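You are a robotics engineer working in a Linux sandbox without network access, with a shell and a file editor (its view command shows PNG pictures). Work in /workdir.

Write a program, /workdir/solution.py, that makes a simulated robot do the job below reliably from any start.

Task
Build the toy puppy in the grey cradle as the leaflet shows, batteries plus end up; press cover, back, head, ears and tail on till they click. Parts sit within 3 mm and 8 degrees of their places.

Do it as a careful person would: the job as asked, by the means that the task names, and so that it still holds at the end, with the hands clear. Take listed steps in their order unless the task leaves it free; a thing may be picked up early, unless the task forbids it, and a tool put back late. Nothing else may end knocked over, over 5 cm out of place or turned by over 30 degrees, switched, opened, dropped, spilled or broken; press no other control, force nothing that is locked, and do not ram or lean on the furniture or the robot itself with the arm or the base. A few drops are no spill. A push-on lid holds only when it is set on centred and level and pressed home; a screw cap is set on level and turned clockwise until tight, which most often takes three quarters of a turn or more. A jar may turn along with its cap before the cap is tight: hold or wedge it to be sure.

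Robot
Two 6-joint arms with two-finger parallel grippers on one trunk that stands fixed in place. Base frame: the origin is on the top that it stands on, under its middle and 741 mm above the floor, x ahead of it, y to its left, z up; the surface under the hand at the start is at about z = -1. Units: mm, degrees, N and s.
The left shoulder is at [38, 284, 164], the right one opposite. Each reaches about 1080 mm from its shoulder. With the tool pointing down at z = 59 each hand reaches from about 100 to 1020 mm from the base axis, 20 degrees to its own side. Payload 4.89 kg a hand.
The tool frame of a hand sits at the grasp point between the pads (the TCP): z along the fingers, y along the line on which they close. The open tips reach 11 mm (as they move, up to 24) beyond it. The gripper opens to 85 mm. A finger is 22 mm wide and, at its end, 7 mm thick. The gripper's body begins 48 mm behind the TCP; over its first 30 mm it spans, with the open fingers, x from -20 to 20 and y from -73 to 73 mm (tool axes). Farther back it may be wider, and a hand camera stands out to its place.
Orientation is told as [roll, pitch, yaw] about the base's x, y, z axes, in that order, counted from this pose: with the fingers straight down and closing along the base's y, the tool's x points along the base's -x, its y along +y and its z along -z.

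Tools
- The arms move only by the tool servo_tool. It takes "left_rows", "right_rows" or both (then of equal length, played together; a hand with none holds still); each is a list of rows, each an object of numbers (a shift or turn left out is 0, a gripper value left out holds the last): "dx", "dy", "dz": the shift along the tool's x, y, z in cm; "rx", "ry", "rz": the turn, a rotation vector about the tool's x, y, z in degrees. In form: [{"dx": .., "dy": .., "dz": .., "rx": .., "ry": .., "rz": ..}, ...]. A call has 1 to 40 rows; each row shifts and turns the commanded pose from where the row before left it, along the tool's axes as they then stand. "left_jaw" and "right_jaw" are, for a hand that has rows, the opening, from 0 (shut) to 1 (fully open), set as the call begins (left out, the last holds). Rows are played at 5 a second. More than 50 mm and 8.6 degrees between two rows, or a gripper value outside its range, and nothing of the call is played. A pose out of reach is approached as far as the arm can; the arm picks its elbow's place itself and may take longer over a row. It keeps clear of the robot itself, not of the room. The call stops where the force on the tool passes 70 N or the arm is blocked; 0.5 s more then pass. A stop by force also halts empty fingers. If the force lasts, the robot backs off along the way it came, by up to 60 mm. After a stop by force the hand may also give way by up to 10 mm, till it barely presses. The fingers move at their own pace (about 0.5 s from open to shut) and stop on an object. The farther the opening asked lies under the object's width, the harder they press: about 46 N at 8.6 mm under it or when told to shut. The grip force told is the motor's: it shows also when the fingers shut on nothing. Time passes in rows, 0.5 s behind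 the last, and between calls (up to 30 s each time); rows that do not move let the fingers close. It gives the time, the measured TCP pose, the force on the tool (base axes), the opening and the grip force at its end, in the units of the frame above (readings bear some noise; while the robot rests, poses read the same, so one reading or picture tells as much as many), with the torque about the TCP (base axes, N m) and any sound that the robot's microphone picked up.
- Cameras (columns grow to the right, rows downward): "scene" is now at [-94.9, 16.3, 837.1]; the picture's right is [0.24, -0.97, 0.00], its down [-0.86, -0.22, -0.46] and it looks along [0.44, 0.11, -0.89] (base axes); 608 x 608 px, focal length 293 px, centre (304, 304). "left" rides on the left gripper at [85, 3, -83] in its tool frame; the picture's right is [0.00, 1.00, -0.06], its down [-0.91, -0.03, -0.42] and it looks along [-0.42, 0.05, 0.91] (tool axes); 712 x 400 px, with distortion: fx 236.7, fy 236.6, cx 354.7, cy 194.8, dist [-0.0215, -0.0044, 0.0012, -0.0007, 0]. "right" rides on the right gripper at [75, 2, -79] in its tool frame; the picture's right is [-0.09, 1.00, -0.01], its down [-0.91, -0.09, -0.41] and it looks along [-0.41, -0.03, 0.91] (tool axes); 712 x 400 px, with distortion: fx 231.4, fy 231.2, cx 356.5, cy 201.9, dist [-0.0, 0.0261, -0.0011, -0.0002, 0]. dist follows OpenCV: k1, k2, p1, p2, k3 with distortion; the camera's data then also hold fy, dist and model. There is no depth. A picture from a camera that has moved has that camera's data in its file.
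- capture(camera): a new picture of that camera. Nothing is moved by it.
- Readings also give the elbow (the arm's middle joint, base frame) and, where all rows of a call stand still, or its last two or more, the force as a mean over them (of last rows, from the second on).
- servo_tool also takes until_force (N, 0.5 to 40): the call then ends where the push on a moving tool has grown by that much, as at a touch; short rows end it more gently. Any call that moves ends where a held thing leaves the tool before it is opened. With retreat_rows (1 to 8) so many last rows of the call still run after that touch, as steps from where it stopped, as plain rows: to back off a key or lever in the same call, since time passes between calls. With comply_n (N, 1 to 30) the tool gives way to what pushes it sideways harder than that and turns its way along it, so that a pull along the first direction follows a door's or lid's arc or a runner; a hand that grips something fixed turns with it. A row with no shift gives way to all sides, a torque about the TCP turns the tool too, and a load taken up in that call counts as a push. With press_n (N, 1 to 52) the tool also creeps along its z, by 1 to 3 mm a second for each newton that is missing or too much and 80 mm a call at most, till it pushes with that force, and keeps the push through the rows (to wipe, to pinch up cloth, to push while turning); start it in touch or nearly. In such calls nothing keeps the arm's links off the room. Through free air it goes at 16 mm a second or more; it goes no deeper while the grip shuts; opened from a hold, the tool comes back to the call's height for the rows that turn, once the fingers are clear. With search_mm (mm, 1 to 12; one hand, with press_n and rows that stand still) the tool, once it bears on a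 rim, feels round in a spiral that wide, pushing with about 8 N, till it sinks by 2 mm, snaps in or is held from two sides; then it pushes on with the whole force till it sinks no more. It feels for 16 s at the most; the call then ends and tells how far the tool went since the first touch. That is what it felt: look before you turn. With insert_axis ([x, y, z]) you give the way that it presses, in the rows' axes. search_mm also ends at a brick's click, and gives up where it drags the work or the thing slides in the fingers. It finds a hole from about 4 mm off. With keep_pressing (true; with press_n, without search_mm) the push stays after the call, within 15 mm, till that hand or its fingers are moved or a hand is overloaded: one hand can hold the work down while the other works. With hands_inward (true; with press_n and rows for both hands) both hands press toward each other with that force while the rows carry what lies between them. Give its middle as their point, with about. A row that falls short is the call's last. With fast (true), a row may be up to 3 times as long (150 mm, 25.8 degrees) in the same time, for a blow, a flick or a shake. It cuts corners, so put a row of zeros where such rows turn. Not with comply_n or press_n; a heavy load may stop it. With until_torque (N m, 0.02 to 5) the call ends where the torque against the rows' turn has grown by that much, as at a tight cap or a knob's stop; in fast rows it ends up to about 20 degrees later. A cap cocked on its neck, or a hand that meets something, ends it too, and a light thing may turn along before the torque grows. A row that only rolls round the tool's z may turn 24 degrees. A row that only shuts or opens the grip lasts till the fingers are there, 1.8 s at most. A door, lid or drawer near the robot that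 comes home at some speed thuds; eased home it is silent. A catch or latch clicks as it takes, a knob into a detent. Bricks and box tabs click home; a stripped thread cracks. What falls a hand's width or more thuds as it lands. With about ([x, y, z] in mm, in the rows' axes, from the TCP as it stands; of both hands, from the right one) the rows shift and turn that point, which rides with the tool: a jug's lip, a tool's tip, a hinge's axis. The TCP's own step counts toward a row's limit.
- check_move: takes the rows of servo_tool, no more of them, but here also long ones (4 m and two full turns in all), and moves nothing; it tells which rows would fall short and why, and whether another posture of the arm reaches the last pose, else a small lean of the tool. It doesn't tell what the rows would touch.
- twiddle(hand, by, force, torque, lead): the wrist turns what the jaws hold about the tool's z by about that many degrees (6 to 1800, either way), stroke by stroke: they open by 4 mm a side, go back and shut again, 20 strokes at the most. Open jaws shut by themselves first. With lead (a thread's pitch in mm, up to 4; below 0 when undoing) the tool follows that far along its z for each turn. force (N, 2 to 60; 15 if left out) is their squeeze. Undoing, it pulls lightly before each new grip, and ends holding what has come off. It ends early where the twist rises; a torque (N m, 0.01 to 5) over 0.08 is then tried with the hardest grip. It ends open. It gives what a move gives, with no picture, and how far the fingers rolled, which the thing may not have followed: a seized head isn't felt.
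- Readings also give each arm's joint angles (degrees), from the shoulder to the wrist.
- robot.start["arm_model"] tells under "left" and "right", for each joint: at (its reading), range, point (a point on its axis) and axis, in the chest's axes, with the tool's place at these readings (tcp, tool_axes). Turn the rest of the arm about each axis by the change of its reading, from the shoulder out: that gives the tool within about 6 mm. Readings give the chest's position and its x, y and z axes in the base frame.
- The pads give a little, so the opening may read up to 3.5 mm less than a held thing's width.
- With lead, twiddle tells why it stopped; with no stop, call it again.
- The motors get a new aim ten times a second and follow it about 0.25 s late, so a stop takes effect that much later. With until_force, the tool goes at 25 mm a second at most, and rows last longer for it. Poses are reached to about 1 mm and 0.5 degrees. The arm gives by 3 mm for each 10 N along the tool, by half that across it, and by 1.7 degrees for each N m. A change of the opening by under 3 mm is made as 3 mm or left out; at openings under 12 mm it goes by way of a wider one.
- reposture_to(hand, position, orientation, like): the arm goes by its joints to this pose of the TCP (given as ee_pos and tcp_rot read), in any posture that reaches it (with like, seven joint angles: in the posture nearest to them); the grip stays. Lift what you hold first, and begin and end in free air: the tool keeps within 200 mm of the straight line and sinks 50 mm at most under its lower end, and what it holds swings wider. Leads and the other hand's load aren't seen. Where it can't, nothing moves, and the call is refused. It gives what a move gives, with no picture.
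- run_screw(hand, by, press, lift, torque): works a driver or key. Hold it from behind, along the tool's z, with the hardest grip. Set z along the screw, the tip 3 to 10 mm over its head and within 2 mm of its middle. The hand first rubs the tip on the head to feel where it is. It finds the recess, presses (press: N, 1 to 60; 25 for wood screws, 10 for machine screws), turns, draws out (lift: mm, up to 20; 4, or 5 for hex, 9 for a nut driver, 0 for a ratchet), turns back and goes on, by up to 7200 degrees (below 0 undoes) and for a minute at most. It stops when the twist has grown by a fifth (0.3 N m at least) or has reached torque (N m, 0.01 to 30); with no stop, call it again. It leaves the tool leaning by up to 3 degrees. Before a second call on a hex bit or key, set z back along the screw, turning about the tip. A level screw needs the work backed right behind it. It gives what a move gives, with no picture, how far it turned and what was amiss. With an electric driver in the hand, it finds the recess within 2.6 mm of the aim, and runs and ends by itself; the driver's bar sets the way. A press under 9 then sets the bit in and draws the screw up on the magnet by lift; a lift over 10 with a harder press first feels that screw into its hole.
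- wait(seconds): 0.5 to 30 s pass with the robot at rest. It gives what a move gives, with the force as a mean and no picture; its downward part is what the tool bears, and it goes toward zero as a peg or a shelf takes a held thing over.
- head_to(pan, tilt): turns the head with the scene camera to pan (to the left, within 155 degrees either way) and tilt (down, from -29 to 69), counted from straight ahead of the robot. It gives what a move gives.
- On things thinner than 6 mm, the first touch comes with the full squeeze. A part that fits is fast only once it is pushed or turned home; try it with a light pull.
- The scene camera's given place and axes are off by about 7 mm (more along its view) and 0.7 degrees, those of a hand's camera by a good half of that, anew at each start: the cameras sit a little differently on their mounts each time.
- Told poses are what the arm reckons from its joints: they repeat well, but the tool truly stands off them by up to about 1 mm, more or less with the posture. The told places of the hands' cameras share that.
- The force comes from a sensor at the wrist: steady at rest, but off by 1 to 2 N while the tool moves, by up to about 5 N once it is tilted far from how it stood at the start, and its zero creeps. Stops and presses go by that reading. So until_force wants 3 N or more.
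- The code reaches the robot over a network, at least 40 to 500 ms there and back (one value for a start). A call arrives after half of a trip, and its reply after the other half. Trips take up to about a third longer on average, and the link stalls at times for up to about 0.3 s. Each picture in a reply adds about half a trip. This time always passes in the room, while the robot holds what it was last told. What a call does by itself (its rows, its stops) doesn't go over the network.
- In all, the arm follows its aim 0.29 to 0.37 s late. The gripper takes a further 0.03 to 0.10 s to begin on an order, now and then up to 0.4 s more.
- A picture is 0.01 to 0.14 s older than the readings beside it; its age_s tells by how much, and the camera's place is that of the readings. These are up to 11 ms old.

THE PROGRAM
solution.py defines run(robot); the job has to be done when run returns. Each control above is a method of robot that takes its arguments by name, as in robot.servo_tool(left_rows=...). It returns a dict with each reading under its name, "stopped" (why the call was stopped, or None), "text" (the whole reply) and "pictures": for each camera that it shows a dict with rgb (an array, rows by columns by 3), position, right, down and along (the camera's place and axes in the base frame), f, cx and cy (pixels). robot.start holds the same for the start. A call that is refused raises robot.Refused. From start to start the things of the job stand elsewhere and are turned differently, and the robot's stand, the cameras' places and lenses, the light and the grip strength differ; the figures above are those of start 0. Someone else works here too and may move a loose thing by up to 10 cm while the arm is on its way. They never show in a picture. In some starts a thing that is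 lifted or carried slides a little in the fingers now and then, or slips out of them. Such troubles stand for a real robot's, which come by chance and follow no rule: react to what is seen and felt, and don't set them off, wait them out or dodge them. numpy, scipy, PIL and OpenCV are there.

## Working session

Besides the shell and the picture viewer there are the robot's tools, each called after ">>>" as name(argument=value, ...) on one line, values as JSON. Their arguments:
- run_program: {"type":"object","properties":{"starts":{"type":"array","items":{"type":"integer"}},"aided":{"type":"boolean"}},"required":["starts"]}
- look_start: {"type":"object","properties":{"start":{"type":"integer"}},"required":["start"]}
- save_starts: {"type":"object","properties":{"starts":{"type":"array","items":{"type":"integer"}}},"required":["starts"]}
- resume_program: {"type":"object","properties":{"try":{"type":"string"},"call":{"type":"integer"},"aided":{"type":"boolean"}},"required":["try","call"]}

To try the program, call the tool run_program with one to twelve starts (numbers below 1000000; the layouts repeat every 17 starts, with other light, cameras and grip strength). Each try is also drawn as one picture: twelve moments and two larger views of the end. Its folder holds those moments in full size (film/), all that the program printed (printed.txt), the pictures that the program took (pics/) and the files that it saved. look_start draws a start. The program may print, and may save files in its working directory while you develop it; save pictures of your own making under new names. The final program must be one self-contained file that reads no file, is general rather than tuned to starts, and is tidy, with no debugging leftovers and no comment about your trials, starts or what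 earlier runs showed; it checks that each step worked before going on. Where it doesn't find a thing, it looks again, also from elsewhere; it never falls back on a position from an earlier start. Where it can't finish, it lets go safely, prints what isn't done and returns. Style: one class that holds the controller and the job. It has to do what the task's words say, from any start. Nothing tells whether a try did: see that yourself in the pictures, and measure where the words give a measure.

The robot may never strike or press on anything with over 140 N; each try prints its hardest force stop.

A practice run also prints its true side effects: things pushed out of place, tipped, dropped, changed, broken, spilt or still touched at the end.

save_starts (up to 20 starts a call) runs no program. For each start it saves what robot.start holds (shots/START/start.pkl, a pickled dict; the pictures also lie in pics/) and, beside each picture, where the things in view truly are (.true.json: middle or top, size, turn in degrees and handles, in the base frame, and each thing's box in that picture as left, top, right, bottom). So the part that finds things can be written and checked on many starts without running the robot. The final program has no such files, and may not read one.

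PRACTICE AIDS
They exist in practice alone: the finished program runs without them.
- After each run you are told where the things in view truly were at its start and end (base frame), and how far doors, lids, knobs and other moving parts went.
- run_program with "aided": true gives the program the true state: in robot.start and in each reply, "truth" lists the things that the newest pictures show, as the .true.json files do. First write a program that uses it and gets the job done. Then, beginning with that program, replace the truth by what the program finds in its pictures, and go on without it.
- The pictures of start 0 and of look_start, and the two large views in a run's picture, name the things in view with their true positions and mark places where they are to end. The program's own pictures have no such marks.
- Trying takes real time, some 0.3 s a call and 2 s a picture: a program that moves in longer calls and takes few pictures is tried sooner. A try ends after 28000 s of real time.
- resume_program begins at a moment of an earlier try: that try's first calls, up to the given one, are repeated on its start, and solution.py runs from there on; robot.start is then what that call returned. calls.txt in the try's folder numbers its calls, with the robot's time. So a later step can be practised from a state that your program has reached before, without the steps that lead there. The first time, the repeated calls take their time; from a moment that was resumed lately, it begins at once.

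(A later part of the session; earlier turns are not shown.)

```bash
cd /workdir; cat dev/src/c_arm.py dev/src/d_vision.py
```

```text
# ------------------------------------------------------------------- arms and grippers

HANDS = {'left': 1, 'right': -1}
DOWN = turn(y=180).round()


def tip_reach(opening):
    """How far the fingertips stand out beyond the TCP."""
    return np.sqrt(57.15 ** 2 - (opening / 2 - 6) ** 2) - 32.97


def finger_solids(opening):
    """The fingertips as the hand's camera sees them."""
    pad = [(-11.1, -37.2), (11.1, -37.2), (11.1, -4.6), (9.7, -1.2), (6.3, 0.2),
           (-6.3, 0.2), (-9.7, -1.2), (-11.1, -4.6)]
    back = [rectangle(-6.1, 6.1, 6.7, y, z) for y, z in ((14.1, -34), (14, -9.5), (11.8, -5.1))]
    place = shift(0, opening / 2, tip_reach(opening))
    return paired(placed(place, slab(pad, (0.2, 1.6, 6.7), 'grey black')),
                  placed(place, loft(back, 'black', (False, True))))


def gripper_solids(opening):
    """A hull round all of the gripper that can hide something from its camera."""
    y, z = opening / 2, tip_reach(opening)
    links = [rectangle(-21, 21, 10, 75, -60), rectangle(-21, 21, y - 1, y + 30, z - 45),
             rectangle(-18, 18, y - 1, y + 26, z - 35), rectangle(-8, 8, y + 4, y + 16, z - 33),
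             rectangle(-8, 8, y + 4, y + 15, z - 4)]
    return [box(-22, 22, -45, 45, -80, -48, 'black'),
            *paired(box(-11.5, 11.5, y - 0.5, y + 7.5, z - 38, z + 0.3, 'black'), loft(links, 'black'))]


def hand_boxes(opening, closed):
    """Middles and half sizes of boxes round a hand that closes from one opening to another."""
    inner, outer, low, high = closed / 2, opening / 2, tip_reach(opening), tip_reach(closed)
    spans = [(-11, 11, inner, outer + 7, low - 37, high), (-7, 7, inner, outer + 14.5, low - 37, high - 4)]
    spans += [(x0, x1, -y1, -y0, z0, z1) for x0, x1, y0, y1, z0, z1 in spans]
    spans += [(-20, 20, -outer - 16, outer + 16, -60, high - 36),
              (-14, 14, -outer - 33, outer + 33, -60, high - 42), (-20, 20, -73, 73, -90, -42),
              (-42, 42, -45, 45, -260, -72), (-75, 110, -30, 30, -140, -64)]
    spans = np.array(spans).reshape(-1, 3, 2)
    return spans.mean(2), np.ptp(spans, axis=2) / 2


def box_gap(pose, boxes, points):
    """The least distance from the boxes at a pose to the points."""
    axes = carry(inv(pose), points).T.astype(np.float32, order='C')
    middles, halves = np.float32(boxes)[..., None]
    return np.sqrt((np.maximum(abs(axes - middles) - halves, 0) ** 2).sum(1).min(initial=np.inf))


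def box_bottom(pose, boxes):
    return (carry(pose, boxes[0])[:, 2] - boxes[1] @ abs(pose[2, :3])).min()


def spheres(*capsules):
    """Rows of x, y, z and radius along capsules."""
    return np.vstack([np.linspace([*a, radius], [*b, radius], 2 + int(norm(b - a) / 40))
                      for a, b, radius in capsules])


MAST = np.vstack([[0, 0, 30, 60], np.linspace([0, 0, 0, 40], [-200, 0, 800, 25], 25)])


def sphere_gap(one, other):
    return (cdist(one[:, :3], other[:, :3]) - one[:, 3:] - other[:, 3]).min()


def posture(hand, tool):
    """The arm at a tool pose, elbow up, or None where its joints cannot bring it there."""
    side, up = HANDS[hand], np.array([0.0, 0.0, 1.0])
    base = np.array([60.0, 420.0 * side, 164.0])
    x, _, z, tcp = tool[:3].T
    outer = tcp - 242 * z
    ahead, across = (outer - base)[:2]
    if np.hypot(ahead, across) < 150:
        return None
    pan = np.arctan2(across, ahead) + side * np.arcsin(134 / np.hypot(ahead, across))
    along = np.array([np.cos(pan), np.sin(pan), 0.0])
    axle = side * np.array([along[1], -along[0], 0.0])
    link = side * unit(np.cross(axle, z))
    inner = outer - 100 * link
    out, rise = (inner - base) @ along, (inner - base)[2]
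    bend = np.arccos(np.clip((out ** 2 + rise ** 2 - 425 ** 2 - 392 ** 2) / (2 * 425 * 392), -1, 1))
    roll = np.degrees(np.arctan2(-side * x @ np.cross(link, z), -x @ link))
    if not 18 < np.degrees(bend) < 160 or abs(z @ axle) > 0.92 or abs(roll) > 169:
        return None
    lift = np.arctan2(out, rise) - np.arctan2(392 * np.sin(bend), 425 + 392 * np.cos(bend))
    elbow = base + 425 * (along * np.sin(lift) + up * np.cos(lift))
    shoulder = base + 138 * axle
    trunk = spheres((base - 164 * up, base, 70), (base, shoulder, 70), (shoulder, elbow + 138 * axle, 70))
    wrist = spheres((inner, outer, 76), (outer, tcp - 130 * z, 76), (tcp - 100 * z, tcp - 50 * z, 48),
                    (*carry(tool, [(0, 50, -50), (0, -50, -50)]), 45),
                    (*carry(tool, [(0, 45, 0), (0, -45, 0)]), 34),
                    (*carry(tool, [(85, 0, -83), (85, 0, -93)]), 30))
    forearm = spheres((elbow, inner - 134 * axle, 65), (inner - 134 * axle, inner, 65))
    body = np.vstack([trunk, forearm, wrist])
    return Record(body=body, winding=np.degrees(pan) + side * roll,
                  gap=min(sphere_gap(wrist, trunk), sphere_gap(body, MAST)))


def lean_and_yaw(tool):
    lean = swing((0, 0, -1), tool[:3, 2])
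    return lean, heading(turn(*-lean) @ tool @ DOWN)


def leg_of_path(hand, start, goal, stride):
    """Poses from start to goal that keep off the arm's own base and within the wrist's range."""
    (lean0, yaw0), (lean1, yaw1) = lean_and_yaw(start), lean_and_yaw(goal)
    first, last = posture(hand, start), posture(hand, goal)
    wound = last.winding - first.winding if first and last else 0
    spin = wound + wrap(yaw1 - yaw0 - wound)
    base = np.array([60, 420 * HANDS[hand]])
    line = np.linspace(start[:3, 3], goal[:3, 3], 61)
    radii = norm(line[:, :2] - base, axis=1)
    least = np.minimum(np.linspace(radii[0], radii[-1], 61), 340)
    line[:, :2] = base + (line[:, :2] - base) * np.maximum(1, least / radii)[:, None]
    length = 60 * norm(np.diff(line, axis=0), axis=1).max()
    angle = np.hypot(norm(lean1 - lean0), spin) + 0.3 * norm(lean1 - lean0)
    count = int(np.ceil(max(1, length / stride, angle / 8)))
    return [shift(*(np.interp(60 * t, range(61), line[:, i]) for i in range(3)))
            @ turn(*(lean0 + t * (lean1 - lean0))) @ turn(z=yaw0 + t * spin) @ DOWN
            for t in np.arange(1, count + 1) / count]


def rows_along(start, poses):
    steps = [inv(a) @ b for a, b in zip([start] + poses, poses)]
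    return [dict(zip(('dx', 'dy', 'dz', 'rx', 'ry', 'rz'),
                     map(float, [*step[:3, 3] / 10, *rotation_vector(step)]))) for step in steps]


# ------------------------------------------------------------------- models in pictures

def camera_pose(picture):
    left, _, right = np.linalg.svd(np.c_[picture['right'], picture['down'], picture['along']])
    pose = shift(*picture['position'])
    pose[:3, :3] = left @ right
    return pose


def project(view, points):
    """The pixels of points given in the camera's frame."""
    depth = np.maximum(points[..., 2], 1)
    x, y = points[..., 0] / depth, points[..., 1] / depth
    k1, k2, p1, p2 = view.distortion[:4]
    r2 = np.minimum(x * x + y * y, 4)
    gain = 1 + k1 * r2 + k2 * r2 * r2
    return view.centre + view.focal * np.stack([x * gain + 2 * p1 * x * y + p2 * (r2 + 2 * x * x),
                                                y * gain + p1 * (r2 + 2 * y * y) + 2 * p2 * x * y], -1)


def in_frame(view, points, pixels):
    height, width = view.image.shape[:2]
    return ((points[..., 2] > 20) & (norm(points[..., :2], axis=-1) < 1.7 * points[..., 2])
            & (pixels > 4).all(-1) & (pixels < [width - 5, height - 5]).all(-1))


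def read(image, pixels, method=cv2.INTER_LINEAR):
    """The image at a two-dimensional array of pixels."""
    return cv2.remap(image, pixels.astype(np.float32), None, method, borderMode=cv2.BORDER_REPLICATE)


def facing(mesh, seen):
    """The triangles that face a camera which sees the mesh at the given pose."""
    triangles = carry(seen, mesh.corners)[mesh.faces[mesh.normals @ inv(seen)[:3, 3] > mesh.offsets]]
    return triangles[(triangles[:, :, 2] > 5).all(1)]


def ray_depths(triangles, rays):
    """The depth at which each ray (x / z, y / z) first meets a triangle."""
    flat = triangles[:, :, :2] / triangles[:, :, 2:]
    if len(rays):
        triangles = triangles[(flat.max(1) > rays.min(0)).all(1) & (flat.min(1) < rays.max(0)).all(1)]
    triangles = triangles[abs(np.linalg.det(triangles)) > 1e-6]
    rays = np.c_[rays, np.ones(len(rays))].astype(np.float32)
    a, b, c = rays @ inv(triangles).astype(np.float32).transpose(2, 1, 0)
    return 1 / np.where((a >= 0) & (b >= 0) & (c >= 0), a + b + c, 0).max(1, initial=1e-9)


def unhidden(view, points, others, across=0.0):
    """Which points of the camera's frame the gripper and the others don't hide (None: all)."""
    if others is None:
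        return np.ones(len(points), bool)
    triangles = np.vstack([facing(view.gripper, inv(view.mount))]
                          + [facing(thing.mesh, inv(view.pose) @ thing.pose) for thing in others])
    rays = points[:, :2] / points[:, 2:]
    depths = ray_depths(triangles, np.vstack([rays + across, rays - across]))
    return depths.reshape(2, -1).min(0) > points[:, 2] - 4


def outline(view, mesh, seen, others=(), spacing=3.0):
    """Points along the contours and creases of a mesh that show in the view."""
    front = mesh.normals @ inv(seen)[:3, 3] > mesh.offsets
    one, two = front[mesh.edges[:, 2]], front[mesh.edges[:, 3]]
    shown = (one != two) | (one & mesh.sharp)
    edges = np.where(one[:, None], mesh.edges, mesh.edges[:, [1, 0, 3, 2]])[shown]
    corners = carry(seen, mesh.corners)
    a, b = corners[edges[:, 0]], corners[edges[:, 1]]
    lengths = np.minimum(norm(project(view, a) - project(view, b), axis=1), 500)
    ends = np.cumsum(lengths)
    count = int(np.clip(ends[-1] / spacing, 60, 900))
    stations = (np.arange(count) + 0.5) / count * ends[-1]
    on = np.searchsorted(ends, stations)
    a, b, t = a[on], b[on], (1 - (ends[on] - stations) / (lengths[on] + 1e-9))[:, None]
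    near, far = t * np.maximum(a[:, 2:], 1), (1 - t) * np.maximum(b[:, 2:], 1)
    points = a + (b - a) * near / (near + far)
    pixels = project(view, points)
    normals = unit(project(view, points + 0.05 * unit(b - a)) - pixels)[:, ::-1] * [-1, 1]
    kept = np.flatnonzero(in_frame(view, points, pixels))
    rays = points[kept, :2] / points[kept, 2:] + 0.3 * normals[kept] / view.focal
    kept = kept[ray_depths(facing(mesh, seen), rays) > points[kept, 2] - 1.5]
    kept = kept[unhidden(view, points[kept], others, 2 * normals[kept] / view.focal)]
    return Record(points=carry(inv(seen), points[kept]), pixels=pixels[kept], normals=normals[kept],
                  contour=(one != two)[shown][on[kept]], paints=mesh.paints[edges[on[kept], 2]])


def edge_candidates(view, line, reach):
    """Offsets and qualities of the three best picture edges across each outline point."""
    steps = np.arange(-reach - 1, reach + 1.01, 0.5)
    across = line.pixels[:, None] + steps[:, None] * line.normals[:, None]
    along = line.normals[:, None, ::-1] * [1, -1]
    profile = sum(read(view.image, across + i * along, cv2.INTER_CUBIC) for i in (-1, 0, 1)) / 3
    change = profile[:, 2:] - profile[:, :-2]
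    strength = np.sqrt(change.mean(2) ** 2 + 4.5 * change.var(2))
    before, here, after = strength[:, :-2], strength[:, 1:-1], strength[:, 2:]
    peaks = np.where((here > before) & (here >= after), here, 0)
    offsets = steps[2:-2] + 0.25 * (before - after) / np.minimum(before - 2 * here + after, -1e-6)
    best = np.argsort(-peaks, axis=1)[:, :3]
    offsets, peaks = np.take_along_axis(offsets, best, 1), np.take_along_axis(peaks, best, 1)
    quality = peaks ** 2 / (peaks ** 2 + 16) * np.minimum(1, 2 * peaks / (peaks[:, :1] + 1e-6))
    return np.where(peaks > 0, offsets, 99), quality


def fit_edges(items, seen, spread, reaches=(6, 3, 2)):
    """Finds the numbers x that bring the meshes' outlines onto the pictures' edges.

    items lists (view, mesh, things in the way); seen(x) gives each item's pose in its camera's
    frame; spread tells how far from zero each number is likely to be, or holds it with 0.
    """
    spread = np.array(spread, float)
    free, x = np.flatnonzero(spread), np.zeros(len(spread))
    prior = np.diag(spread[free] ** -2)
    for reach in reaches:
        lines = {i: outline(view, mesh, pose, others)
                 for i, ((view, mesh, others), pose) in enumerate(zip(items, seen(x)))}
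        lines = {i: line for i, line in lines.items() if len(line.points) > 3}
        if not lines:
            return Record(x=x, weights=np.zeros(1), items=np.zeros(1), doubt=spread)

        def offsets(x):
            poses = seen(x)
            return np.concatenate([
                ((project(items[i][0], carry(poses[i], line.points)) - line.pixels) * line.normals).sum(1)
                for i, line in lines.items()])

        found, quality = np.hstack([edge_candidates(items[i][0], line, reach) for i, line in lines.items()])
        slopes = np.stack([offsets(x + 0.01 * np.eye(len(x))[i]) / 0.01 for i in free], 1)
        change = np.zeros(len(free))
        for _ in range(8):
            misses = found - (slopes @ change)[:, None]
            weights = quality / (1 + (misses / (0.5 * reach - 0.35)) ** 2) ** 2
            misses, weights = misses[np.arange(len(misses)), weights.argmax(1)], weights.max(1)
            normal = slopes.T @ (slopes * weights[:, None]) + prior
            change += np.linalg.solve(normal, slopes.T @ (weights * misses) - prior @ (x[free] + change))
        x[free] += change
    doubt = np.zeros(len(x))
    doubt[free] = np.sqrt(np.diag(inv(normal)))
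    return Record(x=x, weights=weights, doubt=doubt,
                  items=np.repeat(list(lines), [len(line.points) for line in lines.values()]))


def mount_by_fingers(view):
    """Where the camera sits on its hand, judged by how it sees the fingertips."""
    items = [(view, make_mesh(finger_solids(view.opening)), None)]
    fits = []
    for across, down in itertools.product((0, -4, 4, -8, 8), (0, -5, 5)):
        mount = shift(down, across, down) @ view.mount
        fit = fit_edges(items, lambda x: [inv(nudged(mount, x))], [4, 4, 4, 0, 0, 0], (9, 6, 4, 3, 2))
        fits.append((fit.weights.mean(), nudged(mount, fit.x)))
    return max(fits, key=lambda fit: fit[0])[1]
```

```bash
cd /workdir; cat dev/src/e_furniture.py dev/src/f_finding.py dev/src/g_parts.py
```

```text
# ------------------------------------------------------------------ cradle, trays, leaflet

CELL = 3.0
TABLE = np.stack(np.meshgrid(np.arange(0, 660, CELL), np.arange(-720, 720, CELL), [0.0], indexing='ij'),
                 -1)[:, :, 0]


def edge_map(views, height):
    """Edges seen on a level above the table, as doubled directions on the cells of TABLE."""
    total, cover = 0, 0.3
    for view in views:
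        points = carry(inv(view.pose) @ shift(z=height), TABLE)
        pixels = project(view, points)
        shown = in_frame(view, points, pixels)
        shown[shown] = unhidden(view, points[shown], ())
        shown = cv2.erode(shown.astype(np.float32), np.ones((5, 5)))[..., None]
        gx, gy = np.gradient(cv2.GaussianBlur(np.log(read(view.image, pixels) + 12), (0, 0), 0.8), axis=(0, 1))
        doubled = np.stack([(gx * gx - gy * gy).mean(2), (2 * gx * gy).mean(2)], -1)
        total = total + shown * doubled / (norm(doubled, axis=2, keepdims=True) + 0.03 ** 2)
        cover = cover + shown
    return cv2.GaussianBlur((total / cover).astype(np.float32), (0, 0), 1)


def outline_votes(edges, corners, yaw):
    """How well a chain of lines, turned by yaw, lies on the edges when put at each cell."""
    corners = carry(turn(z=yaw), corners)[:, :2] / CELL
    half = int(abs(corners).max()) + 2
    kernel = np.zeros((2 * half + 1, 2 * half + 1, 2), np.float32)
    for a, b in zip(corners, corners[1:]):
        dx, dy = unit(b - a)
        cells = np.linspace(a, b, int(2 * norm(b - a))).round().astype(int) + half
        np.add.at(kernel, tuple(cells.T), (dy * dy - dx * dx, -2 * dx * dy))
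    kernel /= norm(kernel, axis=2).sum()
    return sum(cv2.filter2D(edges[..., i], -1, kernel[..., i], borderType=cv2.BORDER_CONSTANT) for i in (0, 1))


def frame_of(a, b):
    corners = rectangle(-a, a, -b, b, 0)
    return corners + corners[:1]


def best_cell(votes, allowed=True):
    cell = np.unravel_index(np.argmax(np.where(allowed, votes, -9)), votes.shape)
    return votes[cell], TABLE[cell]


def find_cradle(views):
    """The cradle's pose (x toward the robot's left), its scale and how well it matches."""
    guesses = []
    for height in (-5, 5, 15):
        plate, rail = edge_map(views, height), edge_map(views, height + RAIL)
        for yaw, scale in itertools.product(range(60, 121, 4), (0.94, 1.0, 1.06)):
            vote, place = best_cell(outline_votes(plate, frame_of(104 * scale, 56 * scale), yaw)
                                    + 0.6 * outline_votes(rail, frame_of(95 * scale, 15.5 * scale), yaw),
                                    abs(TABLE[..., 1]) < 330)
            guesses.append((vote, shift(*place[:2], height) @ turn(z=yaw), scale))
    mesh, fits = make_mesh(SOLIDS['cradle']), []
    for _, pose, scale in sorted(guesses, key=lambda guess: -guess[0])[:4]:
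        fit = fit_edges([(view, mesh, ()) for view in views],
                        lambda x: [inv(view.pose) @ nudged(pose, x) @ stretch(scale + x[6] / 100) for view in views],
                        [10, 10, 10, 0, 0, 4, 3], (6, 5, 4, 3, 3))
        fits.append((nudged(pose, fit.x), scale + fit.x[6] / 100, fit.weights.mean()))
    return max(fits, key=lambda fit: fit[2])


def stretch(x, y=None, z=None):
    return np.diag([x, y or x, z or x, 1.0])


def find_trays(views, cradle):
    """The two trays beside the cradle, each with its pose and half sizes."""
    rim = cradle[2, 3] + 6
    edges, trays = edge_map(views, rim), []
    votes = {(yaw, half): outline_votes(edges, frame_of(half, half), yaw)
             for yaw in range(0, 90, 3) for half in range(116, 146, 5)}
    for side in (1, -1):
        allowed = norm((TABLE - carry(cradle, (300 * side, 0, 0)))[..., :2], axis=2) < 190
        (_, place), (yaw, half) = max(((best_cell(vote, allowed), key) for key, vote in votes.items()),
                                      key=lambda guess: guess[0][0])
        trays.append(Record(pose=shift(*place[:2], cradle[2, 3] - 7) @ turn(z=yaw), half=np.array([half, half])))
        fit_tray(trays[-1], views, (8, 6, 4, 3))
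    return trays


def fit_tray(tray, views, reaches, parts=()):
    """Corrects a tray's pose and size by where its grey meets the table's blue."""
    mesh = make_mesh([loft([rounded(*tray.half, 8, z, 3) for z in (0, 12.6)], 'black')])
    mesh.sharp[:] = False
    blues = [Record(**{**vars(view), 'image': 100 * view.tones[..., [1, 2, 2]]}) for view in views]
    fit = fit_edges([(view, mesh, parts) for view in blues],
                    lambda x: [inv(view.pose) @ nudged(tray.pose, x) @ stretch(*1 + x[6:] / tray.half, 1)
                               for view in views], [8, 8, 0, 0, 0, 3, 8, 8], reaches)
    tray.pose, tray.half = nudged(tray.pose, fit.x), tray.half + fit.x[6:]
    tray.rim = carry(tray.pose, np.vstack([np.linspace(a, b, 80) + [0, 0, 12.3] for inset in (1, 4)
                                           for a, b in itertools.pairwise(frame_of(*tray.half - inset))]))


def find_leaflet(views, cradle):
    """Points on the leaflet, which leans back from a long straight foot behind the cradle."""
    edges = edge_map(views, cradle[2, 3])
    beyond = TABLE - cradle[:3, 3]
    allowed = (beyond[..., 0] > 130) & (beyond[..., 0] < 290) & (abs(beyond[..., 1]) < 120)
    (_, place), yaw = max(((best_cell(outline_votes(edges, [(0, -200, 0), (0, 200, 0)], yaw), allowed), yaw)
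                           for yaw in range(-20, 21, 2)), key=lambda guess: guess[0][0])
    sheet = [(0.6 * z, y, z) for y in range(-250, 251, 20) for z in range(0, 290, 20)]
    return carry(shift(*place[:2], cradle[2, 3]) @ turn(z=yaw), sheet)


# ------------------------------------------------------------------------ finding parts

TONES = {  # least and greatest brightness, redness, yellowness; all logarithmic
    'tan': (3.7, 5.7, 0.21, 0.5), 'orange': (3.7, 5.5, 0.34, 0.72), 'cream': (4.4, 5.7, 0.08, 0.18),
    'brown': (2.8, 4.6, 0.39, 0.48), 'red': (3.2, 4.9, 1.0, 0.58), 'green': (2.6, 4.4, -0.45, 0.15),
    'yellow': (3.4, 5.2, 0.14, 0.58), 'metal': (4.3, 5.7, 0.03, 0.07), 'pink': (3.7, 5.2, 0.5, 0.38),
    'black': (2.0, 4.2, 0.04, 0.08), 'grey': (4.4, 5.7, 0.0, 0.01)}


def tones_of(colours):
    return np.log(colours + 8) @ np.float32([[1 / 3, 1, 0.5], [1 / 3, -1, 0.5], [1 / 3, 0, -1]])


def likeness(tones, paints):
    """How well tones suit the named paints, from 0 to 1, in light or in shade."""
    least, most, red, yellow = np.float32([TONES[paint] for paint in paints]).T
    bright, redness, yellowness = np.moveaxis(tones, -1, 0)
    vivid = np.hypot(red, yellow)
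    depth = np.clip((redness * red + yellowness * yellow) / vivid ** 2, 0.7, 1.5)
    off = ((redness - depth * red) ** 2 + (yellowness - depth * yellow) ** 2) / (0.11 + 0.27 * vivid) ** 2
    return 1 / (1 + off + (bright - np.clip(bright, least, most)) ** 2 / 0.4) ** 2


def colour_votes(views, mesh, pose, offsets):
    """How well the contours of a mesh part its own colours from others, at each offset from a pose."""
    total, count = np.zeros(len(offsets)), 10
    for view in views:
        line = outline(view, mesh, inv(view.pose) @ pose, None, 50)
        points, normals = line.points[line.contour], line.normals[line.contour]
        if len(points):
            points = carry(inv(view.pose), carry(pose, points) + offsets[:, None])
            pixels = project(view, points)
            step = normals * (1 + 1.5 * view.focal[0] / points[..., 2:])
            inner, outer = read(view.tones, pixels - step), read(view.tones, pixels + step)
            contrast = (inner - outer) ** 2 @ np.float32([1, 9, 6])
            shown = in_frame(view, points, pixels)
            total += (shown * likeness(inner, line.paints[line.contour]) * contrast / (contrast + 0.15)).sum(1)
            count = count + shown.sum(1)
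    return total / count


def surface_likeness(view, mesh, others, seen):
    """How well each point that shows of a mesh's surface has its colour."""
    kept = np.flatnonzero((mesh.normals[mesh.under] * unit(inv(seen)[:3, 3] - mesh.cloud)).sum(1) > 0.3)
    kept = kept[::1 + len(kept) // 300]
    points = carry(seen, mesh.cloud[kept])
    pixels = project(view, points)
    shown = in_frame(view, points, pixels)
    shown[shown] = unhidden(view, points[shown], [Record(mesh=mesh, pose=view.pose @ seen), *others])
    return likeness(read(view.tones, pixels[None])[0], mesh.paints[mesh.under[kept]])[shown]


def guess_poses(views, mesh, rest, places, turns, most):
    """The most promising poses of a mesh that rests in the given way on one of the places."""
    rest = shift(*-carry(rest, mesh.middle)[:2], -carry(rest, mesh.corners)[:, 2].min()) @ rest
    skin = carry(rest, mesh.cloud - 2 * mesh.normals[mesh.under])
    core = np.argsort(norm(skin[:, :2], axis=1))[:96:6]
    promise = sum(likeness(read(view.tones, project(view, carry(inv(view.pose), places[:, None] + skin[core]))),
                           mesh.paints[mesh.under[core]]).sum(1) for view in views)
    places = places[promise >= 0.4 * promise.max()]
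    blocks = np.unique((places - places.min(0)) // 90, axis=0, return_inverse=True)[1].ravel()
    votes = np.zeros((len(turns), len(places)))
    for block, (i, yaw) in itertools.product(set(blocks), enumerate(turns)):
        middle = places[blocks == block].mean(0)
        votes[i, blocks == block] = colour_votes(views, mesh, shift(*middle) @ turn(z=yaw) @ rest,
                                                 places[blocks == block] - middle)
    poses = []
    for _ in range(most):
        near = norm(places - places[votes.max(0).argmax()], axis=1) < 6 + mesh.half[0] / 2
        local, votes = votes * near, votes * ~near
        least = 0.7 * local.max()
        for _ in range(3):
            i, j = np.unravel_index(local.argmax(), local.shape)
            if local[i, j] > least:
                poses.append(shift(*places[j]) @ turn(z=turns[i]) @ rest)
            local[abs(wrap(turns - turns[i])) < 50] = 0
    return poses


# ---------------------------------------------------------------- the kit and its leaflet

def grips(points, depths, yaws, width, penalty=0.0):
    """Where the pads may bear on a part and how far the tips then reach past; the first are the best."""
    return [Record(point=np.array(point), depth=depth, yaw=yaw, width=width, penalty=penalty + 1.5 * i + j)
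            for (i, point), (j, depth), yaw in itertools.product(enumerate(points), enumerate(depths), yaws)]


def kind(yaw_step, period, entry, clicks, holds):
    """period: the turn after which it looks the same; entry: how far above its seat it meets it."""
    return Record(turns=np.arange(0, period, yaw_step), period=period, entry=entry, clicks=clicks, grips=holds)


TILTS = 0, 12, -12, 25, -25, 38, -38, 50, -50
ACROSS, ALONG, AROUND = (0, 180), (90, -90), range(0, 360, 20)
LEG = kind(15, 360, 14, False, grips([(0, 0, HIP)], (6, 3.5), ALONG, 30))
KINDS = {
    'belly': kind(6, 360, 14, False, grips([(-5, 0, 25), (-28, 0, 23), (28, 0, 23)], (8, 4), ACROSS, 58)),
    'gearbox': kind(8, 360, 38.5, False, grips([(0, 2.2, 58)], (14, 8), ACROSS, 39.9)),
    'battery': kind(20, 20, 34.7, False, grips([(0, 0, 45)], (8, 5), AROUND, 14.2)),
    'cover': kind(15, 180, 16, True, grips([(0, 0, 13)], (9, 5), ACROSS, 40) + grips([(0, 0, 13)], (9, 5), ALONG, 23)),
    'left leg': LEG, 'right leg': LEG,
    'back': kind(6, 360, 7, True, grips([(0, 0, 38), (-20, 0, 38), (20, 0, 38)], (14, 7), ACROSS, 58)),
    'tail': kind(15, 360, 8, True, grips([(0, 0, 9)], (6, 3), ACROSS, 18.4)),
    'collar': kind(20, 20, 22, False, grips([(0, 0, 7)], (5, 2.5), AROUND, 34)),
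    'head': kind(15, 360, 12, True, grips([(0, 0, 23)], (10, 5), ACROSS, 54)),
    'ear': kind(20, 180, 7, True, grips([(0, 0, 9)], (6, 3), ALONG, 13))}

LEAFLET = [  # the part, what it goes on, and where on that
    ('belly', 'cradle', (0, 0, RAIL)), ('gearbox', 'belly', (19.25, 0, 3)),
    ('battery', 'belly', (-63, 8.6, 3)), ('battery', 'belly', (-63, -8.6, 3)),
    ('cover', 'belly', (-63, 0, 37.7)),
    ('left leg', 'belly', (52, 35.6, -40.3)), ('left leg', 'belly', (-52, 35.6, -40.3)),
    ('right leg', 'belly', (52, -35.6, -40.3)), ('right leg', 'belly', (-52, -35.6, -40.3)),
    ('back', 'belly', (0, 0, 30)), ('tail', 'back', (-60, 0, 62)), ('collar', 'back', (55, 0, 62)),
    ('head', 'back', (55, 0, 72)), ('ear', 'head', (-3, 13, 44.9)), ('ear', 'head', (-3, -13, 44.9))]
```

```bash
cd /workdir; cat dev/src/m_robot.py dev/src/n_seeing.py
```

```text
# ------------------------------------------------------------------ the controller and job

def rest_pose(hand):
    return shift(400, 560 * HANDS[hand], 360) @ DOWN


def stow_poses(hand):
    """The way to a posture that turns an arm's shoulder away from the table."""
    side = HANDS[hand]
    return [shift(x, y * side, z) @ turn(z=yaw * side) @ DOWN for x, y, z, yaw in (
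        (300, 300, 600, -20), (130, 220, 620, -45), (20, 220, 620, -70), (-80, 270, 620, -90))]


def viewpoint(point, distance, azimuth, elevation, low=10):
    """The tool pose whose camera has the point that many degrees off its axis, away from the fingers."""
    eye = shift(*point) @ turn(z=azimuth) @ turn(y=elevation) @ shift(-distance)
    return shift(*eye[:3, 3]) @ turn(z=azimuth) @ turn(y=elevation - 65 - low) @ DOWN @ shift(-80, 0, 81)


def other(hand):
    return 'left' if hand == 'right' else 'right'


class PuppyBuilder:
    """Drives both arms and builds the puppy. A step that cannot be done raises RuntimeError."""

    def __init__(self, robot):
        self.robot = robot
        self.readings = robot.start
        self.aim = {hand: self.tool(hand) for hand in HANDS}
        self.told_mount = {hand: inv(self.tool(hand)) @ camera_pose(robot.start['pictures'][hand])
                           for hand in HANDS}
        self.mount = dict(self.told_mount)
        self.focal = {hand: robot.start['pictures'][hand]['f'] for hand in HANDS}
        self.open_gripper = make_mesh(gripper_solids(76))
        self.stowed = None
        self.held = None
        self.cradle = None
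        self.scale = 1.0
        self.meshes = {}
        self.table = 0.0
        self.trays = []
        self.furniture = np.zeros((0, 3))
        self.loose = []
        self.built = []

    # ---- moving

    def tool(self, hand):
        roll, pitch, yaw = self.readings[hand + '_tcp_rot']
        return shift(*self.readings[hand + '_ee_pos']) @ turn(z=yaw) @ turn(y=pitch) @ turn(x=roll) @ DOWN

    def opening(self, hand):
        return float(np.clip(self.readings[hand + '_grip_width'], 0, 85))

    def force(self, hand):
        return np.array(self.readings.get(hand + '_mean force', self.readings[hand + '_contact_force']))

    def play(self, hand, poses, opening=None, **options):
        """Moves a hand through the poses; tells whether it got to the last one unstopped."""
        if opening is not None:
            options[hand + '_jaw'] = float(np.clip(opening / 85, 0, 1))
        start = self.aim[hand]
        rows = rows_along(start, poses)
        for first in range(0, len(rows), 40):
            self.readings = self.robot.servo_tool(**{hand + '_rows': rows[first:first + 40]}, **options)
            if self.readings['stopped']:
                break
        tool, stopped = self.tool(hand), self.readings['stopped']
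        arrived = not stopped and norm((tool - poses[-1])[:3, 3]) < 2.5 + 0.35 * norm(self.force(hand))
        if stopped and "row's line" in stopped:
            way = unit((poses[-1] - start)[:3, 3])
            self.aim[hand] = shift(*way * (way @ (tool - poses[-1])[:3, 3])) @ poses[-1]
        elif arrived and 'press_n' not in options and norm(self.force(hand)) > 5:
            self.aim[hand] = poses[-1]
        else:
            self.aim[hand] = tool
        return arrived

    def move(self, hand, goal, stride=20, opening=None, **options):
        """Moves a hand straight to a pose."""
        return self.play(hand, leg_of_path(hand, self.aim[hand], goal, stride), opening, **options)

    def things(self, without=None):
        return [thing for thing in [self.cradle, *self.built, *self.loose] if thing and thing is not without]

    def obstacles(self, without=None):
        return np.vstack([self.furniture] + [carry(thing.pose, thing.mesh.cloud) for thing in self.things(without)])

    def room(self, tool, boxes, obstacles):
        """How far boxes round the hand are from the table and the obstacles."""
        return min(box_gap(tool, boxes, obstacles), box_bottom(tool, boxes) - self.table - 3)

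    def own_boxes(self, hand):
        """Boxes round a hand, however far it is opened, or round the hand and what it holds."""
        if not self.held or self.held.hand != hand:
            return hand_boxes(85, 0)
        middles, halves = hand_boxes(self.opening(hand), self.opening(hand))
        corners = carry(self.held.pose, self.held.part.mesh.corners)
        return (np.vstack([middles, (corners.min(0) + corners.max(0)) / 2]),
                np.vstack([halves, np.ptp(corners, axis=0) / 2]))

    def arm_gap(self, hand, tool, beside=None):
        """How far an arm is from touching the robot while the other hand is at the pose beside."""
        arm = posture(hand, tool)
        if not arm:
            return -np.inf
        neighbour = posture(other(hand), self.aim[other(hand)] if beside is None else beside)
        return min(arm.gap, sphere_gap(arm.body, neighbour.body) if neighbour else np.inf)

    def route(self, hand, goal):
        """A free path to a pose: straight if possible, else up, across and down."""
        start, boxes, obstacles = self.aim[hand], self.own_boxes(hand), self.obstacles()[::2]
        highest = max(start[2, 3], goal[2, 3])
        for level, lean in itertools.product([-np.inf, *(highest + np.arange(0, 260, 25))], (1, 0)):
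            over = [shift(*pose[:2, 3], max(level, pose[2, 3])) @ turn(*(lean - 1) * lean_and_yaw(pose)[0])
                    @ attitude(pose) for pose in (start, goal)]
            across = leg_of_path(hand, *over, 40)
            if any(self.room(pose, boxes, obstacles) < 18 for pose in leg_of_path(hand, *over, 20) + over[:1]):
                continue
            path = leg_of_path(hand, start, over[0], 40) + over[:1] + across
            path += over[1:] + leg_of_path(hand, over[1], goal, 30)
            if all(self.arm_gap(hand, pose) > 0 for pose in path[2:]):
                return path
        return None

    def travel(self, hand, goal, opening=None):
        """Takes a hand through free air to a pose; tells whether it arrived."""
        path = self.route(hand, goal)
        return path is not None and self.play(hand, path, opening)

    def make_way(self, hand, stow=False):
        """Makes a hand ready for work and takes the other one out of its way."""
        idle = other(hand)
        if self.stowed and not (self.stowed == idle and stow):
            self.travel(other(self.stowed), rest_pose(other(self.stowed)))
            for pose in stow_poses(self.stowed)[::-1] + [rest_pose(self.stowed)]:
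                self.move(self.stowed, pose, 30)
            self.stowed = None
        if not self.stowed:
            if norm((self.aim[idle] - rest_pose(idle))[:3, 3]) > 20:
                self.travel(idle, rest_pose(idle))
            if stow:
                self.travel(hand, rest_pose(hand))
                for pose in stow_poses(idle):
                    self.move(idle, pose, 30)
                self.stowed = idle

    # ---- looking

    def look(self, hand):
        """A new picture from a hand's camera, with all that is needed to measure in it."""
        picture = self.robot.capture(camera=hand)['pictures'][hand]
        tool = camera_pose(picture) @ inv(self.told_mount[hand])
        image = cv2.GaussianBlur(picture['rgb'].astype(np.float32), (0, 0), 0.6)
        return Record(hand=hand, tool=tool, mount=self.mount[hand], pose=tool @ self.mount[hand],
                      image=image, tones=tones_of(image),
                      focal=np.array([picture['f'], picture.get('fy', picture['f'])]),
                      centre=np.array([picture['cx'], picture['cy']]),
                      distortion=np.array(picture.get('dist', np.zeros(5))),
                      opening=self.opening(hand), gripper=make_mesh(gripper_solids(self.opening(hand))))

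    def look_at(self, hand, point, distance, azimuth, elevation):
        """A picture of a point from about that side, or None if the hand cannot get there."""
        obstacles = self.obstacles()
        for farther, round_by in itertools.product((0, 40, 90), (0, 20, -20, 40, -40, 60, -60)):
            pose = viewpoint(point, distance + farther, azimuth + round_by, elevation)
            if (self.arm_gap(hand, pose) > 15 and self.room(pose, self.own_boxes(hand), obstacles) > 20
                    and self.travel(hand, pose, None if self.held else 76)):
                return self.look(hand)
        return None

    def remount(self, views):
        for view in views:
            view.mount = self.mount[view.hand]
            view.pose = view.tool @ view.mount

    def overview(self, ahead, aside):
        """Pictures of the whole table from both hands."""
        for hand in sorted(HANDS, key=lambda hand: -HANDS[hand] * self.aim[hand][1, 3]):
            self.move(hand, shift(z=max(0, 350 - self.aim[hand][2, 3])) @ self.aim[hand], 40, 76)
            self.move(hand, viewpoint((ahead, aside * HANDS[hand], 0), 440, 0, 80, 5), 40)
        return [self.look(hand) for hand in HANDS]

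    def find_furniture(self):
        """Finds cradle, trays and leaflet, and calibrates the cameras on the way."""
        for ahead, aside in ((320, 250), (280, 200), (370, 290)):
            wide = self.overview(ahead, aside)
            self.mount = {view.hand: mount_by_fingers(view) for view in wide}
            self.remount(wide)
            pose, scale, _ = find_cradle(wide)
            self.furniture = find_leaflet(wide, pose)
            views = list(wide)
            for hand, side in HANDS.items():
                self.make_way(hand)
                views += [self.look_at(hand, carry(pose, (0, 0, 30)), distance, azimuth * side, elevation)
                          for distance, azimuth, elevation in ((215, -85, 60), (215, 0, 50), (210, 0, 90), (210, 85, 75))]
            if self.calibrate([view for view in views if view], pose, scale):
                self.table = self.cradle.pose[2, 3] - 7
                self.trays = find_trays(wide, self.cradle.pose)
                rims = [carry(tray.pose, np.linspace(a, b, 60)) for tray in self.trays for inset in (1, 6)
                        for a, b in zip(frame_of(*tray.half - inset), frame_of(*tray.half - inset)[1:])]
                self.furniture = np.vstack([find_leaflet(wide, self.cradle.pose), *rims])
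                return
        raise RuntimeError('the cradle was not found')

    def calibrate(self, views, pose, scale):
        """Fits the cameras' mounts, the cradle's pose and the toy's size to the pictures together."""
        cradle = make_mesh(SOLIDS['cradle'])
        items = [(view, cradle, ()) for view in views]
        items += [(view, make_mesh(finger_solids(view.opening)), None) for view in views[:2]]
        first = {'left': 7, 'right': 13}

        def seen(x):
            mounts = {hand: inv(nudged(self.mount[hand], x[i:i + 6])) for hand, i in first.items()}
            whole = nudged(pose, x) @ stretch(scale + x[6] / 100)
            return [mounts[view.hand] @ shift(*slack) @ (inv(view.tool) @ whole if mesh is cradle else np.eye(4))
                    for (view, mesh, _), slack in zip(items, x[19:].reshape(-1, 3))]

        spread = [8, 8, 8, 0.05, 0.05, 3, 4] + [2, 2, 2, 0.5, 0.5, 0.5] * 2 + [0.15] * 3 * len(views) + [0.3] * 6
        fit = fit_edges(items, seen, spread, (14, 10, 7, 5, 3, 2, 2))
        if fit.weights.mean() < 0.35:
            return False
        self.mount = {hand: nudged(self.mount[hand], fit.x[i:i + 6]) for hand, i in first.items()}
        self.remount(views)
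        self.scale = scale + fit.x[6] / 100
        self.meshes = {kind: make_mesh(solids, self.scale) for kind, solids in SOLIDS.items()}
        self.cradle = Record(kind='cradle', mesh=self.meshes['cradle'], pose=nudged(pose, fit.x))
        return True

    def look_round(self, point, zoom=1.2):
        """Pictures of the neighbourhood of a point from above and from three sides."""
        hand = 'left' if point[1] > self.cradle.pose[1, 3] / 2 else 'right'
        self.make_way(hand)
        distance = np.clip(zoom * self.focal[hand], 210 * zoom, 300 * zoom)
        views = [self.look_at(hand, point, distance, azimuth * HANDS[hand], elevation)
                 for azimuth, elevation in ((110, 62), (0, 90), (-10, 62), (-120, 62))]
        return [view for view in views if view]

    # ---- finding and measuring parts

    def screens(self, view, thing):
        """What may hide a thing in a view."""
        sight = np.linspace(carry(thing.pose, thing.mesh.middle), view.pose[:3, 3], 12)
        near = [screen for screen in self.things(thing) + ([self.held.part] if self.held else [])
                if screen is not thing and norm(sight - carry(screen.pose, screen.mesh.middle), axis=1).min()
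                < norm(thing.mesh.half) + norm(screen.mesh.half)]
        hand = other(view.hand)
        if self.held and self.held.hand == hand:
            near.append(Record(mesh=make_mesh(gripper_solids(self.opening(hand))), pose=self.tool(hand)))
        return near

    def measure(self, views, part, spread, pivot=None, anchors=(), reaches=(6, 4, 3, 2)):
        """Fits a part to the views, moving it about the pivot; the anchors tie the views to the world.

        Gives its pose, how well edges and colours match, and the slack: how the world is displaced
        as the first view's arm reckons.
        """
        centre = shift(*carry(part.pose, part.mesh.middle))
        pivot = centre if pivot is None else pivot
        pairs = list(itertools.product([part, *anchors], range(len(views))))

        def unpack(x):
            slacks = [centre @ twist(six) @ inv(centre) for six in x[6:].reshape(-1, 6)]
            pose = pivot @ twist(x) @ inv(pivot) @ part.pose
            return pose, slacks, inv(slacks[0]) @ pose if self.held and self.held.part is part else pose

        def seen(x):
            _, slacks, pose = unpack(x)
            return [inv(views[i].pose) @ slacks[i] @ (pose if thing is part else thing.pose) for thing, i in pairs]

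        items = [(views[i], thing.mesh, self.screens(views[i], thing)) for thing, i in pairs]
        loose = [0.6, 0.6, 0.6, 0.1, 0.1, 0.1] if anchors else [0] * 6
        fit = fit_edges(items, seen, [*spread, *loose * len(views)], reaches)
        pose, slacks, _ = unpack(fit.x)
        own = fit.weights[fit.items < len(views)]
        colours = np.concatenate([surface_likeness(*item, at) for item, at in zip(items[:len(views)], seen(fit.x))])
        return Record(pose=pose, slack=slacks[0], x=fit.x[:6], doubt=fit.doubt[:6],
                      edges=own.sum() / (len(own) + 5), colours=colours.sum() / (len(colours) + 2))

    def leeway(self, part, sideways, upward, tilt, yaw):
        return [sideways, sideways, upward, tilt, tilt, yaw * (len(KINDS[part.kind].turns) > 1)]

    def floor(self, points):
        """The height of the tray or table under the points."""
        inside = [(abs(carry(inv(tray.pose), points)[..., :2]) < tray.half).all(-1) for tray in self.trays]
        return self.table + 4 * np.any(inside, 0)

    def free_places(self, centre, reach, step, margin):
        """Points of the trays and table round a centre that have no known thing within the margin."""
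        steps = np.arange(-reach, reach + 1, step)
        places = np.stack(np.meshgrid(steps, steps, [0.0]), -1).reshape(-1, 3)
        places = carry(centre, places)
        places[:, 2] = self.floor(places)
        return places[KDTree(self.obstacles()[:, :2]).query(places[:, :2])[0] > margin]

    def candidates(self, views, name, centre, reach, most):
        """Fitted guesses at where a part of that name stands."""
        mesh, found = self.meshes[name], []
        places = self.free_places(centre, reach, 4.5 if mesh.half[0] > 30 else 3, 4)
        for pose in guess_poses(views, mesh, np.eye(4), places, KINDS[name].turns, most):
            part = Record(kind=name, mesh=mesh, pose=pose)
            part.fit = self.measure(views, part, self.leeway(part, 3, 0.3, 0, 30), reaches=(6, 4, 3, 3, 2))
            part.pose = part.fit.pose
            found.append(part)
        return found

    def find(self, views, wanted, centre, reach):
        """Adds those of the wanted parts that show in the views to the known ones."""
        wanted = sorted(wanted, key=lambda name: (name == 'cover', -norm(self.meshes[name].half).round()))
        for _, alike in itertools.groupby(wanted, lambda name: name.split()[-1]):
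            alike = list(alike)
            found = [part for name in set(alike) for part in self.candidates(views, name, centre, reach, 2 + len(alike))]
            for part in sorted(found, key=lambda part: -part.fit.edges * part.fit.colours ** 0.5):
                if part.kind in alike and part.fit.edges > 0.2 and part.fit.colours > 0.22 and not self.clashes(part):
                    alike.remove(part.kind)
                    self.loose.append(part)

    def clashes(self, part):
        """Whether a part would lie inside a known thing."""
        gaps = KDTree(self.obstacles(part)).query(carry(part.pose, part.mesh.cloud))[0]
        return np.mean(gaps < 4) > 0.2

    def take_stock(self):
        """Finds the kit: the big parts lie in one tray and the small ones in the other."""
        names = [name for name, _, _ in LEAFLET]
        big = [name for name in names if self.meshes[name].half[0] > 30]
        views = [self.look_round(carry(tray.pose, (0, 0, 15))) for tray in self.trays]
        backs = [max((part.fit.edges for part in self.candidates(seen, 'back', tray.pose, tray.half.max(), 2)), default=0)
                 for seen, tray in zip(views, self.trays)]
        for seen, tray, back in zip(views, self.trays, backs):
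            self.find(seen, [name for name in names if (name in big) == (back == max(backs))], tray.pose, tray.half.max())
```

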